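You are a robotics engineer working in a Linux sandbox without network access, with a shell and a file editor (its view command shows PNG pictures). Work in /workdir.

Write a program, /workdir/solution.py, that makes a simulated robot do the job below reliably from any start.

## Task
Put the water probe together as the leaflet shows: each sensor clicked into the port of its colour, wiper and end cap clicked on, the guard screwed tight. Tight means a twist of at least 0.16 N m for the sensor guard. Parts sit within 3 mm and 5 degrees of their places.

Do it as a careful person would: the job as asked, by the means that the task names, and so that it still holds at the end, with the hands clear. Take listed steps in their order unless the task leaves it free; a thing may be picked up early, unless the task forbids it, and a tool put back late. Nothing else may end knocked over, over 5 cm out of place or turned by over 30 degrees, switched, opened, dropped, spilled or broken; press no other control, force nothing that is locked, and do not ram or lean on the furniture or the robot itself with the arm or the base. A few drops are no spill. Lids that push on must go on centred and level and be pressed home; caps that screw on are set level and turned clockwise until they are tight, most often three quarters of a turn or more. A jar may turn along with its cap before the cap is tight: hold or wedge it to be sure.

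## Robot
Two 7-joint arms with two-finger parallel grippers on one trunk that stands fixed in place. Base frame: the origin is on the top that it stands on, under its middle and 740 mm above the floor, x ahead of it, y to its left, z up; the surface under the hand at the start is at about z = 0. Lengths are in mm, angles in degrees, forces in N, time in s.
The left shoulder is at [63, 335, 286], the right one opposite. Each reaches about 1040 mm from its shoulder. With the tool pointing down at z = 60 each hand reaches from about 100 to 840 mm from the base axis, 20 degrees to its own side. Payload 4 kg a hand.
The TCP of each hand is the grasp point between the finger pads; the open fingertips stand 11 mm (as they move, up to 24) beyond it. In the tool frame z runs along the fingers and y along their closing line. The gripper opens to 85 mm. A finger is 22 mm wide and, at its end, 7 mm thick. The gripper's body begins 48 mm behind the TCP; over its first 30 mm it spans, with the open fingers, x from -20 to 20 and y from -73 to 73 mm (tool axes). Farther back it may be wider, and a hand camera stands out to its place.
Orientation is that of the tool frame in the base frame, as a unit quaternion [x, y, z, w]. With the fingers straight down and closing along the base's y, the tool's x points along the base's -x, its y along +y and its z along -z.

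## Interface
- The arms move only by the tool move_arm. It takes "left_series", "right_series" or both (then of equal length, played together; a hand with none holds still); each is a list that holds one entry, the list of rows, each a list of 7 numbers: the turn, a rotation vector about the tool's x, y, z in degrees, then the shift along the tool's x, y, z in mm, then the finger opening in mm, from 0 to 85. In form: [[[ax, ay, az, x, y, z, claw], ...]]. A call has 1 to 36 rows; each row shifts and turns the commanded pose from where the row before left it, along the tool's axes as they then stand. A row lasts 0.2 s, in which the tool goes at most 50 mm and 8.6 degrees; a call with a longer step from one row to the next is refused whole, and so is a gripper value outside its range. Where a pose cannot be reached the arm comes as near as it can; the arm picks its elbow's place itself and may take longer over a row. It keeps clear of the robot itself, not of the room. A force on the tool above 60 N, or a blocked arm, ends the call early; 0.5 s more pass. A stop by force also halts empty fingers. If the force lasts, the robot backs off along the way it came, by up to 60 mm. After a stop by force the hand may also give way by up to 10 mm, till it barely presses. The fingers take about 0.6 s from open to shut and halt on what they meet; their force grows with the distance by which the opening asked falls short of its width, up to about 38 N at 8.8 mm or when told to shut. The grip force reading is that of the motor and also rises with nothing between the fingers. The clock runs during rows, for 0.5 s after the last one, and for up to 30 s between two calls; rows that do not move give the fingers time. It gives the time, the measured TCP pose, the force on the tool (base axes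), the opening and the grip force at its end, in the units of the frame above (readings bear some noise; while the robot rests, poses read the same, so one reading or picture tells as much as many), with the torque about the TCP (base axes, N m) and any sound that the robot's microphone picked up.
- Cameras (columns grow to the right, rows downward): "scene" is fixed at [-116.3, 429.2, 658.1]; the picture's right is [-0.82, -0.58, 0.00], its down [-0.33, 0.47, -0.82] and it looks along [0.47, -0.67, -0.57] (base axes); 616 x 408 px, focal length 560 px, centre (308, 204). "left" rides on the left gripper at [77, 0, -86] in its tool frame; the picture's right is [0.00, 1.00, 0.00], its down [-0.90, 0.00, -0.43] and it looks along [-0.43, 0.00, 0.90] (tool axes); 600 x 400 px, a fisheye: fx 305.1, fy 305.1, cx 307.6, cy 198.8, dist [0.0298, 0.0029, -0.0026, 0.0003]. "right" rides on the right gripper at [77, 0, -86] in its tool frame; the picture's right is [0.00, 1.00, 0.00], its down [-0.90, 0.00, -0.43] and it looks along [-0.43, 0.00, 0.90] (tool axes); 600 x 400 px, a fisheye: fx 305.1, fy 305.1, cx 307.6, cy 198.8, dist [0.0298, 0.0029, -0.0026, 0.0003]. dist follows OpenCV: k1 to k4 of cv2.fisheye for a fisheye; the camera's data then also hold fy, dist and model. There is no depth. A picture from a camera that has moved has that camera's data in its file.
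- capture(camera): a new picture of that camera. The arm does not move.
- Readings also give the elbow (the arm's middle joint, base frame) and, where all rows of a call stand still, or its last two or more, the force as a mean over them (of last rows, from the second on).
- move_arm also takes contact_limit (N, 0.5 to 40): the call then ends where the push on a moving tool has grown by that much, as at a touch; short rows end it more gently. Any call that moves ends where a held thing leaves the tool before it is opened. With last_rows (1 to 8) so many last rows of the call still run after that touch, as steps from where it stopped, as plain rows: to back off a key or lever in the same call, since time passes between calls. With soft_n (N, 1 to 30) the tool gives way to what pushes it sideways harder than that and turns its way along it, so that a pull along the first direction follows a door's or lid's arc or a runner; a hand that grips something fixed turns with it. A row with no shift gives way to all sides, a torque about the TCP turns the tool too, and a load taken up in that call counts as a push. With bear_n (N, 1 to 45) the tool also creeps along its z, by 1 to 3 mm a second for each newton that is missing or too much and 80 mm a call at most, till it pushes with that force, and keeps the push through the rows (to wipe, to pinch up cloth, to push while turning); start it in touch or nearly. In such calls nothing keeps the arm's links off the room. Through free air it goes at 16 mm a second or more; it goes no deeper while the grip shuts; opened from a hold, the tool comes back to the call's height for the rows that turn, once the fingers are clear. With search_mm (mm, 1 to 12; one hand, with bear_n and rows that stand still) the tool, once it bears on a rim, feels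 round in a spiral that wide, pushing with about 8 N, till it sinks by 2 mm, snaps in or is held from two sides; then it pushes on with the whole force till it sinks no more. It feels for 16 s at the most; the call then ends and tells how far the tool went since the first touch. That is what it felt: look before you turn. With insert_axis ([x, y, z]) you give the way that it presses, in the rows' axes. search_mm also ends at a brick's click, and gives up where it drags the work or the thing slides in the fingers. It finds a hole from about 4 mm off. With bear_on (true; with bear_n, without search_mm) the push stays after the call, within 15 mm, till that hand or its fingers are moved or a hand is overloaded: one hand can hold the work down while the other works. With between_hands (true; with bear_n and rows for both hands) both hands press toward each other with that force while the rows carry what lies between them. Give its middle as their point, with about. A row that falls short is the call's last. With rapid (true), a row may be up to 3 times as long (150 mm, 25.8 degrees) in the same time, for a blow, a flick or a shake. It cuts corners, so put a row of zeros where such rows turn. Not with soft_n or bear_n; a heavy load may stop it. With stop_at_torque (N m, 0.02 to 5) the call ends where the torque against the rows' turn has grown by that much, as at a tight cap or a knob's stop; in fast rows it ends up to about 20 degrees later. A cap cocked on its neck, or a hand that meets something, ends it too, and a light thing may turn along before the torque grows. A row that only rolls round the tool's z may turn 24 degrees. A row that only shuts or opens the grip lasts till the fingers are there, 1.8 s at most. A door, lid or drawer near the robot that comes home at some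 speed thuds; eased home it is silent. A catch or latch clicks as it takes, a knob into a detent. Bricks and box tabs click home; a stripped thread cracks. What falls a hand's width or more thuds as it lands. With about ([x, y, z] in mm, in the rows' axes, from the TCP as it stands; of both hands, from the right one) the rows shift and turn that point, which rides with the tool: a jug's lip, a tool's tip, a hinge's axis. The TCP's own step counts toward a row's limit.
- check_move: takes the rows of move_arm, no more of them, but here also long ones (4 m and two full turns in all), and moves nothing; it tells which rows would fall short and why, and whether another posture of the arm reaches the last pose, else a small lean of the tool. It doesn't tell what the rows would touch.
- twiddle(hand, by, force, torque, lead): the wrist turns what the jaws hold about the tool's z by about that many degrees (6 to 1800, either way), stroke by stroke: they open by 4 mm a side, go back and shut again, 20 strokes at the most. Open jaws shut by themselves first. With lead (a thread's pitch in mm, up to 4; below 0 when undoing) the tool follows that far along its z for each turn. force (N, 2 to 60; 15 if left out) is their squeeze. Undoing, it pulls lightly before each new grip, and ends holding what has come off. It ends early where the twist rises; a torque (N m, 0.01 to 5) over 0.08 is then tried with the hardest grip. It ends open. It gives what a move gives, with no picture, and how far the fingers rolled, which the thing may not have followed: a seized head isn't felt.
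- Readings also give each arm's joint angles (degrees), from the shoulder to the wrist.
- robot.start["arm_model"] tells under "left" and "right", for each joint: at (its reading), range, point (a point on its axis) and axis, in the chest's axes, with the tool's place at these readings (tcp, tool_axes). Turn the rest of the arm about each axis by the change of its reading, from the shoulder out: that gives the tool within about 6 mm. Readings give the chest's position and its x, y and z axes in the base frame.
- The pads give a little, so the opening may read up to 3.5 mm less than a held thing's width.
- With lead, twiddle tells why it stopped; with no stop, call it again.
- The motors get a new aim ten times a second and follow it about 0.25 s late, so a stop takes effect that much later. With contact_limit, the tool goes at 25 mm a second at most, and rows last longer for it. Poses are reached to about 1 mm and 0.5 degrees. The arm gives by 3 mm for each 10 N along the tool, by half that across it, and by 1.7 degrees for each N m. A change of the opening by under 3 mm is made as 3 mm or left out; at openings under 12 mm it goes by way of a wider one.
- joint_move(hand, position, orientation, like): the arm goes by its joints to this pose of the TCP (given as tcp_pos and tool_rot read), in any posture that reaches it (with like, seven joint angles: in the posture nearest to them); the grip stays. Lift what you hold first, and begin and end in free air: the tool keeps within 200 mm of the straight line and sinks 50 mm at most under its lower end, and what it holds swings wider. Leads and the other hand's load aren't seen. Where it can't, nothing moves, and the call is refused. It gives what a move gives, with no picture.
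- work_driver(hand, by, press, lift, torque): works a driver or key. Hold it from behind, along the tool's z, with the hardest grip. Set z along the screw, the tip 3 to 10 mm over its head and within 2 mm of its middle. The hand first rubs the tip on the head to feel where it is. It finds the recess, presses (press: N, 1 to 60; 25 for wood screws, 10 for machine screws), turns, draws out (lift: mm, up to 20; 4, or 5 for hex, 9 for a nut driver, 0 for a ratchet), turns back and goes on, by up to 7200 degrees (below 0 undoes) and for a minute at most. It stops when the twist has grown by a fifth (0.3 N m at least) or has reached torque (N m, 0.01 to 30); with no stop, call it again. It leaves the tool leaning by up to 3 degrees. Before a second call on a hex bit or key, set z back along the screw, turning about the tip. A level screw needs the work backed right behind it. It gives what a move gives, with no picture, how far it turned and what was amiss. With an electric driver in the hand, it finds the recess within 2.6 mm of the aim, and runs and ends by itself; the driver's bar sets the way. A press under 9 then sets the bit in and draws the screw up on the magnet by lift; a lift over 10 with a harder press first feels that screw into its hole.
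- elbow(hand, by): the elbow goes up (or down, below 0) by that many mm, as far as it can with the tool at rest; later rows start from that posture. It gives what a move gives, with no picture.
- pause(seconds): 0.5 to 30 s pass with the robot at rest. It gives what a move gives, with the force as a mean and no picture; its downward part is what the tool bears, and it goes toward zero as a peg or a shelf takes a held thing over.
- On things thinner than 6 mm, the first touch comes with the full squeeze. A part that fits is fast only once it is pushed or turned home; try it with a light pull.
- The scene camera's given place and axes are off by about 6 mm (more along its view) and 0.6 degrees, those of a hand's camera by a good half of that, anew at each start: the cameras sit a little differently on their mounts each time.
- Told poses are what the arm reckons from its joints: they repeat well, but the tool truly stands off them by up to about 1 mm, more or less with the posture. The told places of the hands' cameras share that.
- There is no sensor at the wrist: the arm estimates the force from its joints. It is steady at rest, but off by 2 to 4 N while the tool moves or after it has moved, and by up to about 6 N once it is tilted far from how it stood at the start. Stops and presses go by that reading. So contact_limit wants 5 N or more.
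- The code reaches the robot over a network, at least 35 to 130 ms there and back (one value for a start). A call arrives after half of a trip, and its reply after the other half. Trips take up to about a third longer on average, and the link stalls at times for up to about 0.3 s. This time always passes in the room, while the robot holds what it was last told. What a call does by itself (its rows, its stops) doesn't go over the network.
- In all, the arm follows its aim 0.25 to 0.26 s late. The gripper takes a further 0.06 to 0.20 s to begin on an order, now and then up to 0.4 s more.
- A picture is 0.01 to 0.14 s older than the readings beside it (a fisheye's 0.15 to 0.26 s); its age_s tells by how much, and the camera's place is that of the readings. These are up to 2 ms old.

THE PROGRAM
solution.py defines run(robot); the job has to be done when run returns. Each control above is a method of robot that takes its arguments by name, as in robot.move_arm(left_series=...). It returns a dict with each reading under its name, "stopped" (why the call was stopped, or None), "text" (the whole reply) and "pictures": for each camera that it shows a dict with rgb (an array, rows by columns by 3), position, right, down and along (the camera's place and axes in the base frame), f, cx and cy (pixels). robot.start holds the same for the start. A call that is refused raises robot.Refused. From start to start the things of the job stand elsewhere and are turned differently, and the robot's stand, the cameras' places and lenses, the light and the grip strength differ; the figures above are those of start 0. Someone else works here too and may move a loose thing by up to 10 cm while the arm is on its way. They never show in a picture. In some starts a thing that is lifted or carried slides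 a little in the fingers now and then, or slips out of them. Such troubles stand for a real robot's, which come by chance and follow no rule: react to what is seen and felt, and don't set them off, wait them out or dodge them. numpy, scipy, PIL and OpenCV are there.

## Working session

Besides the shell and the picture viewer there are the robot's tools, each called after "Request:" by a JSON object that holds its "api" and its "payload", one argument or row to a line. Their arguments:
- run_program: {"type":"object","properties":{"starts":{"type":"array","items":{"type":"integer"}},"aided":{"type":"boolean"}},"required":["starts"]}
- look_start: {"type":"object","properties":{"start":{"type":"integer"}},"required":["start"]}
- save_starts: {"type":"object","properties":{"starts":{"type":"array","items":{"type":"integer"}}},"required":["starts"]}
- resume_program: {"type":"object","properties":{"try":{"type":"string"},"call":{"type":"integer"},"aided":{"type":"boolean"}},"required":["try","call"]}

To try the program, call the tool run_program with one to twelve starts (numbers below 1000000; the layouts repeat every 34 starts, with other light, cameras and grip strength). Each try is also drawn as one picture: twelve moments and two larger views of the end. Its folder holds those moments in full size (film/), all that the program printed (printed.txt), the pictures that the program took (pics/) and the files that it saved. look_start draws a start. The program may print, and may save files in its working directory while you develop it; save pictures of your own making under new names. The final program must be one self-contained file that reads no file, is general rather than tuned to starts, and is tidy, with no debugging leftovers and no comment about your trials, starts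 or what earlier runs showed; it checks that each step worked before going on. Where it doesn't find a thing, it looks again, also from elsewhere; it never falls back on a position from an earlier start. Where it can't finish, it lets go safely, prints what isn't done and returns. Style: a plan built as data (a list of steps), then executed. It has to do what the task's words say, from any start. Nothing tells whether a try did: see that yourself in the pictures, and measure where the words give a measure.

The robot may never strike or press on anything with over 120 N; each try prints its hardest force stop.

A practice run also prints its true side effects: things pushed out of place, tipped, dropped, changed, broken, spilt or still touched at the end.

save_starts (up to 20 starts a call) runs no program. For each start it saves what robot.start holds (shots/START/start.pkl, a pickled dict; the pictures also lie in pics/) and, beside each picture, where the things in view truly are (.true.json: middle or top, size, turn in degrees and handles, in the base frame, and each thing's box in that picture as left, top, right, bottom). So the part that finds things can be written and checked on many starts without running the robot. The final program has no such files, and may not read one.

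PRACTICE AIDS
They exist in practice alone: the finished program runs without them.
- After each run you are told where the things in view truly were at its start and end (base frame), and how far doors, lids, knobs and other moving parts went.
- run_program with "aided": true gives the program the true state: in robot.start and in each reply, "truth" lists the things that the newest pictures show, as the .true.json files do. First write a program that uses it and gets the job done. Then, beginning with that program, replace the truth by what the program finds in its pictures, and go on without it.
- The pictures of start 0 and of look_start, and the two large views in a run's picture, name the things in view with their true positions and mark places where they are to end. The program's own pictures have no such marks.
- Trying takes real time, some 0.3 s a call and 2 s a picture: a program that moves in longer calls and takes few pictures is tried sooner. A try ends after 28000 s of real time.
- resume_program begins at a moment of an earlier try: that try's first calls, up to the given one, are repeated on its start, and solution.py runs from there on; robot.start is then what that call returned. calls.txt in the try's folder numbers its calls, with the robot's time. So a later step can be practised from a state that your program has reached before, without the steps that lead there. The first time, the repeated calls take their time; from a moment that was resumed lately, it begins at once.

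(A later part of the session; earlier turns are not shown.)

```bash
cd /workdir; grep -h -E "STEP|lowered|SETBACK|pressed|neck|twiddled|grip " runs/027_start2/log.txt runs/027_start7/log.txt runs/026_start1/log.txt | cut -c1-200; cat dev/e1.py
```

```text
>> STEP find the probe and its parts [cpu 1]
>> STEP click in the red sensor [cpu 72]
>> grip right 30.32 lean 24.0 -0.41 [ 4. -0. 14.] [cpu 74]
>> lowered (0, 0) True 4.91 foot off [-0.   0.7] TRUE [234.0, 169.0, 105.0] tilt 5 yaw -91.0 [cpu 75]
>> pressed 1 1.74 TRUE [235.0, 168.0, 104.0] tilt 1 yaw -93.0 [cpu 76]
>> STEP click in the blue sensor [cpu 76]
>> grip left 65.98 lean 36.0 -0.59 [ 0.  0. 18.] [cpu 81]
>> lowered (0, 0) True 4.97 foot off [-0.3  0.4] TRUE [234.0, 192.0, 102.0] tilt 1 yaw -29.0 [cpu 82]
>> pressed 1 0.95 TRUE [235.0, 192.0, 101.0] tilt 0 yaw -29.0 [cpu 83]
>> STEP click in the green sensor [cpu 83]
>> grip left 72.19 lean 36.0 -0.59 [-4. -0. 14.] [cpu 87]
>> lowered (0, 0) True 18.19 foot off [-1.2 -1.4] TRUE [212.0, 166.0, 119.0] tilt 3 yaw 88.0 [cpu 88]
>> lowered (2, 0) True 24.1 foot off [-2.4 -2.2] TRUE [213.0, 166.0, 125.0] tilt 4 yaw 88.0 [cpu 89]
>> lowered (-2, 0) True 24.4 foot off [-0.2 -0.1] TRUE [212.0, 167.0, 125.0] tilt 4 yaw 88.0 [cpu 89]
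>> lowered (0, 2) True 25.25 foot off [-0.5 -2.7] TRUE [213.0, 168.0, 126.0] tilt 4 yaw 88.0 [cpu 89]
>> lowered (0, -2) True 26.03 foot off [-1.3  0.3] TRUE [214.0, 167.0, 126.0] tilt 4 yaw 88.0 [cpu 89]
>> lowered (4, 0) True 27.83 foot off [-2.8 -3.1] TRUE [215.0, 168.0, 128.0] tilt 3 yaw 88.0 [cpu 90]
>> lowered (-4, 0) True 25.64 foot off [2.1 0.6] TRUE [213.0, 167.0, 126.0] tilt 3 yaw 88.0 [cpu 90]
>> lowered (2, 2) True 26.38 foot off [-1.9 -2.6] TRUE [213.0, 169.0, 127.0] tilt 3 yaw 88.0 [cpu 90]
>> lowered (-2, -2) True 26.4 foot off [-0.1  0.8] TRUE [214.0, 167.0, 127.0] tilt 3 yaw 88.0 [cpu 90]
>> lowered (2, -2) True 27.28 foot off [-2.8 -1.4] TRUE [215.0, 167.0, 128.0] tilt 3 yaw 88.0 [cpu 91]
>> lowered (-2, 2) True 26.66 foot off [ 1.3 -1.2] TRUE [214.0, 168.0, 127.0] tilt 3 yaw 88.0 [cpu 91]
>> lowered (6, 0) True 28.45 foot off [-4.5 -2.3] TRUE [216.0, 169.0, 129.0] tilt 3 yaw 88.0 [cpu 91]
>> lowered (-6, 0) True 25.74 foot off [3.1 1.3] TRUE [213.0, 167.0, 126.0] tilt 3 yaw 88.0 [cpu 91]
>> SETBACK the green sensor does not go in [cpu 91]
>> STEP click in the green sensor [cpu 92]
>> grip left 71.79 lean 36.0 -0.59 [-4. -0. 14.] [cpu 105]
>> lowered (0, 0) True 2.79 foot off [0.2 0.8] TRUE [208.0, 166.0, 107.0] tilt 5 yaw 124.0 [cpu 107]
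>> pressed 1 0.66 TRUE [210.0, 168.0, 105.0] tilt 1 yaw 124.0 [cpu 108]
>> STEP click in the yellow sensor [cpu 108]
>> grip right 108.27 lean 12.0 -0.21 [-7.  0. 18.] [cpu 113]
>> lowered (0, 0) True 11.62 foot off [0.2 0.6] TRUE [210.0, 195.0, 116.0] tilt 2 yaw 29.0 [cpu 114]
>> lowered (2, 0) True 1.68 foot off [-0.1 -0.2] TRUE [210.0, 192.0, 106.0] tilt 2 yaw 29.0 [cpu 115]
>> pressed 1 0.77 TRUE [210.0, 192.0, 105.0] tilt 0 yaw 37.0 [cpu 115]
>> STEP click in the wiper [cpu 115]
>> grip right 126.65 lean 90.0 -1.0 [ 7.  -0.  17.8] [cpu 118]
>> lowered (0, 0) False 0.77 foot off [-0.5 -0.1] TRUE [222.0, 180.0, 114.0] tilt 1 yaw -64.0 [cpu 120]
>> pressed 1 1.38 TRUE [223.0, 180.0, 113.0] tilt 0 yaw -64.0 [cpu 121]
>> STEP screw the guard tight [cpu 121]
>> grip right 129.39 lean 100.0 -0.98 [ 0.   0.  13.2] [cpu 123]
>> SETBACK the guard is no longer where it was [cpu 125]
>> STEP screw the guard tight [cpu 125]
>> SETBACK the guard is nowhere to be seen [cpu 140]
>> STEP screw the guard tight [cpu 140]
>> SETBACK the guard is nowhere to be seen [cpu 152]
>> STEP screw the guard tight [cpu 152]
>> grip right 72.49 lean 70.0 -0.94 [-0.   0.  13.2] [cpu 158]
>> lowered (0, 0) True 12.42 foot off [0.2 1. ] TRUE [222.0, 183.0, 131.0] tilt 1 yaw -40.0 [cpu 160]
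>> neck 9.23 TRUE [220.0, 180.0, 125.0] tilt 1 yaw -46.0 [cpu 162]
>> neck searched 8.65 TRUE [222.0, 180.0, 124.0] tilt 0 yaw -46.0 [cpu 162]
>> twiddled None 360.0 TRUE [223.0, 180.0, 122.0] tilt 0 yaw -129.0 [cpu 162]
>> twiddled None 360.0 TRUE [223.0, 180.0, 120.0] tilt 0 yaw -129.0 [cpu 162]
>> twiddled the twist at the wrist rose to the torque asked for 275.0 TRUE [221.0, 180.0, 118.0] tilt 0 yaw -45.0 [cpu 162]
>> twiddled the twist at the wrist rose to the torque asked for 2.0 TRUE [219.0, 180.0, 118.0] tilt 0 yaw -49.0 [cpu 162]
>> STEP click on the end cap [cpu 163]
>> grip right 20.45 lean 0.0 -0.0 [-0.   0.  13.2] [cpu 165]
>> lowered (0, 0) False 1.17 foot off [0.4 0.2] TRUE [219.0, 180.0, 170.0] tilt 1 yaw 70.0 [cpu 166]
>> pressed 1 0.05 TRUE [220.0, 182.0, 168.0] tilt 1 yaw 70.0 [cpu 166]
>> STEP take the hands clear [cpu 166]
>> STEP find the probe and its parts [cpu 1]
>> STEP click in the red sensor [cpu 79]
>> grip right 7.88 lean 0.0 0.0 [-0.  0. 14.] [cpu 81]
>> lowered (0, 0) True 9.37 foot off [0.7 0.3] TRUE [285.0, 120.0, 116.0] tilt 1 yaw -106.0 [cpu 82]
>> lowered (2, 0) False -1.32 foot off [-0.3  0.3] TRUE [284.0, 117.0, 106.0] tilt 1 yaw -106.0 [cpu 82]
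>> pressed 1 -0.29 TRUE [285.0, 118.0, 104.0] tilt 0 yaw -105.0 [cpu 82]
>> STEP click in the blue sensor [cpu 82]
>> grip left 49.13 lean 24.0 -0.41 [-0. -0. 18.] [cpu 87]
>> lowered (0, 0) True 3.53 foot off [-0.1 -0. ] TRUE [285.0, 142.0, 102.0] tilt 1 yaw 0.0 [cpu 89]
>> pressed 1 0.39 TRUE [285.0, 142.0, 101.0] tilt 1 yaw 1.0 [cpu 89]
>> STEP click in the green sensor [cpu 89]
>> grip left 46.69 lean 24.0 -0.41 [-4.  0. 14.] [cpu 94]
>> lowered (0, 0) True 18.35 foot off [-1.3 -1.1] TRUE [263.0, 119.0, 117.0] tilt 1 yaw 119.0 [cpu 95]
>> lowered (2, 0) True 22.19 foot off [-1.6 -1.4] TRUE [264.0, 119.0, 121.0] tilt 1 yaw 119.0 [cpu 95]
>> lowered (-2, 0) True 22.69 foot off [ 1.2 -0.1] TRUE [264.0, 119.0, 121.0] tilt 2 yaw 119.0 [cpu 96]
>> lowered (0, 2) True 22.94 foot off [ 0.3 -1.6] TRUE [264.0, 120.0, 121.0] tilt 1 yaw 119.0 [cpu 96]
>> lowered (0, -2) True 23.34 foot off [-0.4  0. ] TRUE [265.0, 119.0, 121.0] tilt 1 yaw 119.0 [cpu 96]
>> lowered (4, 0) True 29.51 foot off [-2.8 -3.4] TRUE [266.0, 119.0, 127.0] tilt 1 yaw 119.0 [cpu 96]
>> lowered (-4, 0) True 19.35 foot off [ 0.5 -0.2] TRUE [262.0, 118.0, 117.0] tilt 1 yaw 119.0 [cpu 97]
>> lowered (2, 2) True 19.67 foot off [-1.9 -2.1] TRUE [264.0, 121.0, 117.0] tilt 1 yaw 119.0 [cpu 97]
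>> lowered (-2, -2) True 23.16 foot off [-0.8  1.9] TRUE [265.0, 120.0, 121.0] tilt 1 yaw 119.0 [cpu 97]
>> lowered (2, -2) True 29.44 foot off [-3.1  0.1] TRUE [265.0, 119.0, 127.0] tilt 1 yaw 119.0 [cpu 97]
>> lowered (-2, 2) True 19.5 foot off [ 0.  -0.1] TRUE [263.0, 121.0, 117.0] tilt 1 yaw 119.0 [cpu 98]
>> lowered (6, 0) True 23.63 foot off [-5.  -2.7] TRUE [266.0, 120.0, 121.0] tilt 1 yaw 118.0 [cpu 98]
>> lowered (-6, 0) True 29.64 foot off [4.8 3.3] TRUE [265.0, 121.0, 127.0] tilt 1 yaw 119.0 [cpu 98]
>> SETBACK the green sensor does not go in [cpu 98]
>> STEP click in the green sensor [cpu 98]
>> grip left 31.89 lean 24.0 -0.41 [-4.  0. 14.] [cpu 110]
>> lowered (0, 0) True 17.46 foot off [0.1 0.2] TRUE [264.0, 118.0, 117.0] tilt 2 yaw 90.0 [cpu 112]
>> lowered (2, 0) True 17.42 foot off [-0.   0.2] TRUE [266.0, 119.0, 117.0] tilt 2 yaw 90.0 [cpu 112]
>> lowered (-2, 0) True 15.66 foot off [-0.9 -0.3] TRUE [260.0, 117.0, 115.0] tilt 1 yaw 90.0 [cpu 112]
>> lowered (0, 2) True 17.16 foot off [-0.6 -1.5] TRUE [262.0, 119.0, 117.0] tilt 2 yaw 90.0 [cpu 113]
>> lowered (0, -2) True 16.93 foot off [-0.5 -0.3] TRUE [263.0, 116.0, 117.0] tilt 2 yaw 90.0 [cpu 113]
>> lowered (4, 0) True 17.14 foot off [-0.2 -0.2] TRUE [267.0, 119.0, 117.0] tilt 2 yaw 90.0 [cpu 113]
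>> lowered (-4, 0) True 6.33 foot off [-0.4 -0.4] TRUE [260.0, 117.0, 106.0] tilt 1 yaw 90.0 [cpu 113]
>> lowered (2, 2) True 17.08 foot off [0.3 0.1] TRUE [266.0, 121.0, 117.0] tilt 1 yaw 90.0 [cpu 114]
>> lowered (-2, -2) True 17.2 foot off [-0.2 -0.5] TRUE [262.0, 115.0, 117.0] tilt 2 yaw 90.0 [cpu 114]
>> lowered (2, -2) True 17.15 foot off [-0.2 -0.6] TRUE [266.0, 116.0, 117.0] tilt 2 yaw 90.0 [cpu 114]
>> lowered (-2, 2) True 16.73 foot off [0.4 0.4] TRUE [261.0, 120.0, 117.0] tilt 2 yaw 90.0 [cpu 114]
>> lowered (6, 0) True 17.56 foot off [-0.1  0.7] TRUE [268.0, 121.0, 118.0] tilt 2 yaw 90.0 [cpu 114]
>> lowered (-6, 0) True 5.74 foot off [0.2 0. ] TRUE [259.0, 117.0, 106.0] tilt 2 yaw 90.0 [cpu 115]
>> pressed 1 1.55 TRUE [260.0, 117.0, 105.0] tilt 0 yaw 90.0 [cpu 115]
>> STEP click in the yellow sensor [cpu 115]
>> grip right 54.49 lean 12.0 -0.21 [-7.  0. 14.] [cpu 120]
>> lowered (0, 0) True 9.36 foot off [ 0.7 -0.5] TRUE [259.0, 143.0, 115.0] tilt 0 yaw 150.0 [cpu 122]
>> lowered (2, 0) False 0.34 foot off [ 0.2 -0.3] TRUE [259.0, 142.0, 106.0] tilt 0 yaw 150.0 [cpu 122]
>> pressed 1 1.17 TRUE [259.0, 144.0, 105.0] tilt 1 yaw 149.0 [cpu 123]
>> STEP click in the wiper [cpu 123]
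>> grip right 74.2 lean 80.0 -0.98 [ 7.   0.  17.8] [cpu 126]
>> lowered (0, 0) True 1.83 foot off [0.1 0. ] TRUE [271.0, 131.0, 115.0] tilt 3 yaw -65.0 [cpu 128]
>> pressed 1 -0.79 TRUE [272.0, 130.0, 113.0] tilt 0 yaw -65.0 [cpu 129]
>> STEP screw the guard tight [cpu 129]
>> grip right 31.01 lean 60.0 -0.87 [ 4.   0.  15.2] [cpu 135]
>> lowered (0, 0) True 13.29 foot off [-0.3  0.2] TRUE [271.0, 131.0, 132.0] tilt 3 yaw -173.0 [cpu 136]
>> neck 13.7 TRUE [273.0, 131.0, 131.0] tilt 1 yaw -168.0 [cpu 137]
>> neck searched 11.8 TRUE [273.0, 129.0, 130.0] tilt 2 yaw -168.0 [cpu 137]
>> twiddled None 360.0 TRUE [272.0, 130.0, 122.0] tilt 0 yaw 113.0 [cpu 137]
>> twiddled None 360.0 TRUE [272.0, 130.0, 120.0] tilt 0 yaw 112.0 [cpu 137]
>> twiddled the twist at the wrist rose to the torque asked for 302.0 TRUE [272.0, 130.0, 118.0] tilt 0 yaw 157.0 [cpu 137]
>> twiddled the twist at the wrist rose to the torque asked for 2.0 TRUE [272.0, 129.0, 118.0] tilt 0 yaw 155.0 [cpu 137]
>> STEP click on the end cap [cpu 138]
>> grip right 50.66 lean 0.0 0.0 [ 4.   0.  15.2] [cpu 140]
>> lowered (0, 0) True 2.92 foot off [-0.4 -0.2] TRUE [272.0, 130.0, 169.0] tilt 0 yaw -134.0 [cpu 141]
>> pressed 1 0.99 TRUE [272.0, 131.0, 168.0] tilt 0 yaw -134.0 [cpu 142]
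>> STEP take the hands clear [cpu 142]
>> STEP find the probe and its parts [cpu 1]
>> STEP click in the red sensor [cpu 66]
>> grip right 26.56 lean 12.0 -0.21 [-0.  0. 14.] [cpu 68]
>> lowered (0, 0) True 5.57 foot off [ 0.2 -0.7] TRUE [283.0, 218.0, 105.0] tilt 5 yaw -91.0 [cpu 70]
>> pressed 1 2.12 TRUE [285.0, 218.0, 104.0] tilt 1 yaw -78.0 [cpu 70]
>> STEP click in the blue sensor [cpu 70]
>> grip left 48.13 lean 36.0 -0.59 [-0. -0. 18.] [cpu 74]
>> lowered (0, 0) True 4.74 foot off [0.4 0.6] TRUE [285.0, 243.0, 102.0] tilt 2 yaw -32.0 [cpu 75]
>> pressed 1 2.21 TRUE [285.0, 242.0, 101.0] tilt 0 yaw -31.0 [cpu 76]
>> STEP click in the green sensor [cpu 76]
>> grip left 54.93 lean 24.0 -0.41 [-0.  0. 18.] [cpu 80]
>> lowered (0, 0) True 11.6 foot off [0.3 0.5] TRUE [262.0, 218.0, 117.0] tilt 1 yaw -166.0 [cpu 81]
>> lowered (2, 0) True -0.66 foot off [ 0.7 -0.1] TRUE [260.0, 217.0, 106.0] tilt 3 yaw -166.0 [cpu 82]
>> pressed 1 1.3 TRUE [259.0, 217.0, 105.0] tilt 1 yaw -167.0 [cpu 82]
>> STEP click in the yellow sensor [cpu 82]
>> grip right 60.66 lean 0.0 0.0 [ 4. -0. 18.] [cpu 87]
>> lowered (0, 0) False 0.25 foot off [-0.4  0.3] TRUE [259.0, 243.0, 106.0] tilt 1 yaw -120.0 [cpu 88]
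>> pressed 1 1.24 TRUE [259.0, 245.0, 105.0] tilt 2 yaw -121.0 [cpu 89]
>> STEP click in the wiper [cpu 89]
>> grip left 61.73 lean 80.0 -0.98 [ 7.  -0.  19.8] [cpu 91]
>> lowered (0, 0) True 1.24 foot off [-0.1  0.2] TRUE [272.0, 229.0, 115.0] tilt 2 yaw 78.0 [cpu 93]
>> pressed 1 1.07 TRUE [272.0, 230.0, 113.0] tilt 0 yaw 78.0 [cpu 93]
>> STEP screw the guard tight [cpu 93]
>> grip left 47.85 lean 80.0 -0.98 [ 4.   0.  13.2] [cpu 96]
>> lowered (0, 0) True 13.12 foot off [-0.6 -0.1] TRUE [271.0, 230.0, 131.0] tilt 1 yaw 59.0 [cpu 97]
>> neck 16.6 TRUE [271.0, 230.0, 132.0] tilt 4 yaw 59.0 [cpu 98]
>> neck searched 13.82 TRUE [268.0, 235.0, 130.0] tilt 4 yaw 57.0 [cpu 98]
>> twiddled None 360.0 TRUE [263.0, 237.0, 124.0] tilt 6 yaw 70.0 [cpu 98]
>> twiddled None 360.0 TRUE [271.0, 241.0, 122.0] tilt 6 yaw 105.0 [cpu 99]
>> twiddled None 360.0 TRUE [271.0, 240.0, 120.0] tilt 5 yaw 105.0 [cpu 99]
>> twiddled the twist at the wrist rose to the torque asked for 99.0 TRUE [272.0, 233.0, 118.0] tilt 0 yaw 55.0 [cpu 99]
>> twiddled the twist at the wrist rose to the torque asked for 2.0 TRUE [272.0, 233.0, 118.0] tilt 0 yaw 55.0 [cpu 99]
>> STEP click on the end cap [cpu 100]
>> grip left 26.8 lean 0.0 -0.0 [-0.   0.  13.2] [cpu 101]
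>> lowered (0, 0) True 2.59 foot off [ 0.1 -0.5] TRUE [272.0, 233.0, 170.0] tilt 1 yaw 162.0 [cpu 102]
>> pressed 1 2.48 TRUE [273.0, 233.0, 168.0] tilt 0 yaw 162.0 [cpu 103]
>> STEP take the hands clear [cpu 103]
# replay held / approach fits for upright sensors with truth as the prior
exec(open('dev/lib.py').read())
import glob,os,re
np.set_printoptions(precision=2)
M=pickle.load(open('dev/mounts.pkl','rb'))
P={p.name:p for p in PARTS}
items=[]
for run in sorted(glob.glob('runs/02[67]_*')):
    r=os.path.basename(run)
    if not os.path.exists(run+'/fits.pkl'): continue
    cnt={}
    for n,f in fits_of(r).items():
        if f[1]=='held' and 'sensor' in f[2]:
            k=f[6][0]
            if k in cnt.setdefault(f[2],[]) or len(cnt[f[2]])>=2: continue
            cnt[f[2]].append(k); v=lv(r,k); v.arm.mount=M[(r,v.side)]@nudge([0,0,0,.094,-.094,0])
            T=v.truth[f[2]]
            if T['tilt']<=1: items.append((r,k,v,P[f[2]],frame(pos=(*T['centre'][:2],T['centre'][2]-T['size'][2]/2))))
print(len(items))
for BLUR,WORTH in ((0.01,1000),(0.5,1000),(0.5,20),(1,20),(1,8)):
  for spread in ((0.5,0.5,0.5,0.6,0.8,0),(1.2,0.6,5,1,6,0)):
    E=[]
    for r,k,v,p,pl in items:
        y=unit(v.tool[:3,1]*(1,1,0)); R=np.array([np.cross(y,EZ),y,EZ]).T
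        if R[:,0]@(v.camera[:3,3]-pl[:3,3])<0: R=R@turn(EZ,180.)
        piv=frame(R,pl[:3,3]+p.hold*EZ); loc=frame(pos=-p.hold*EZ)
        q,s=fit(p.solids(loc),piv,spread,[v],Solids())
        d=inverse(piv@loc)@q@loc; E.append([*d[:3,3],np.degrees(d[0,2]),np.degrees(d[1,2]),s])
    E=np.array(E); print(BLUR,WORTH,spread[2],'mean',E.mean(0),'std',E.std(0),'max',np.abs(E).max(0))
```

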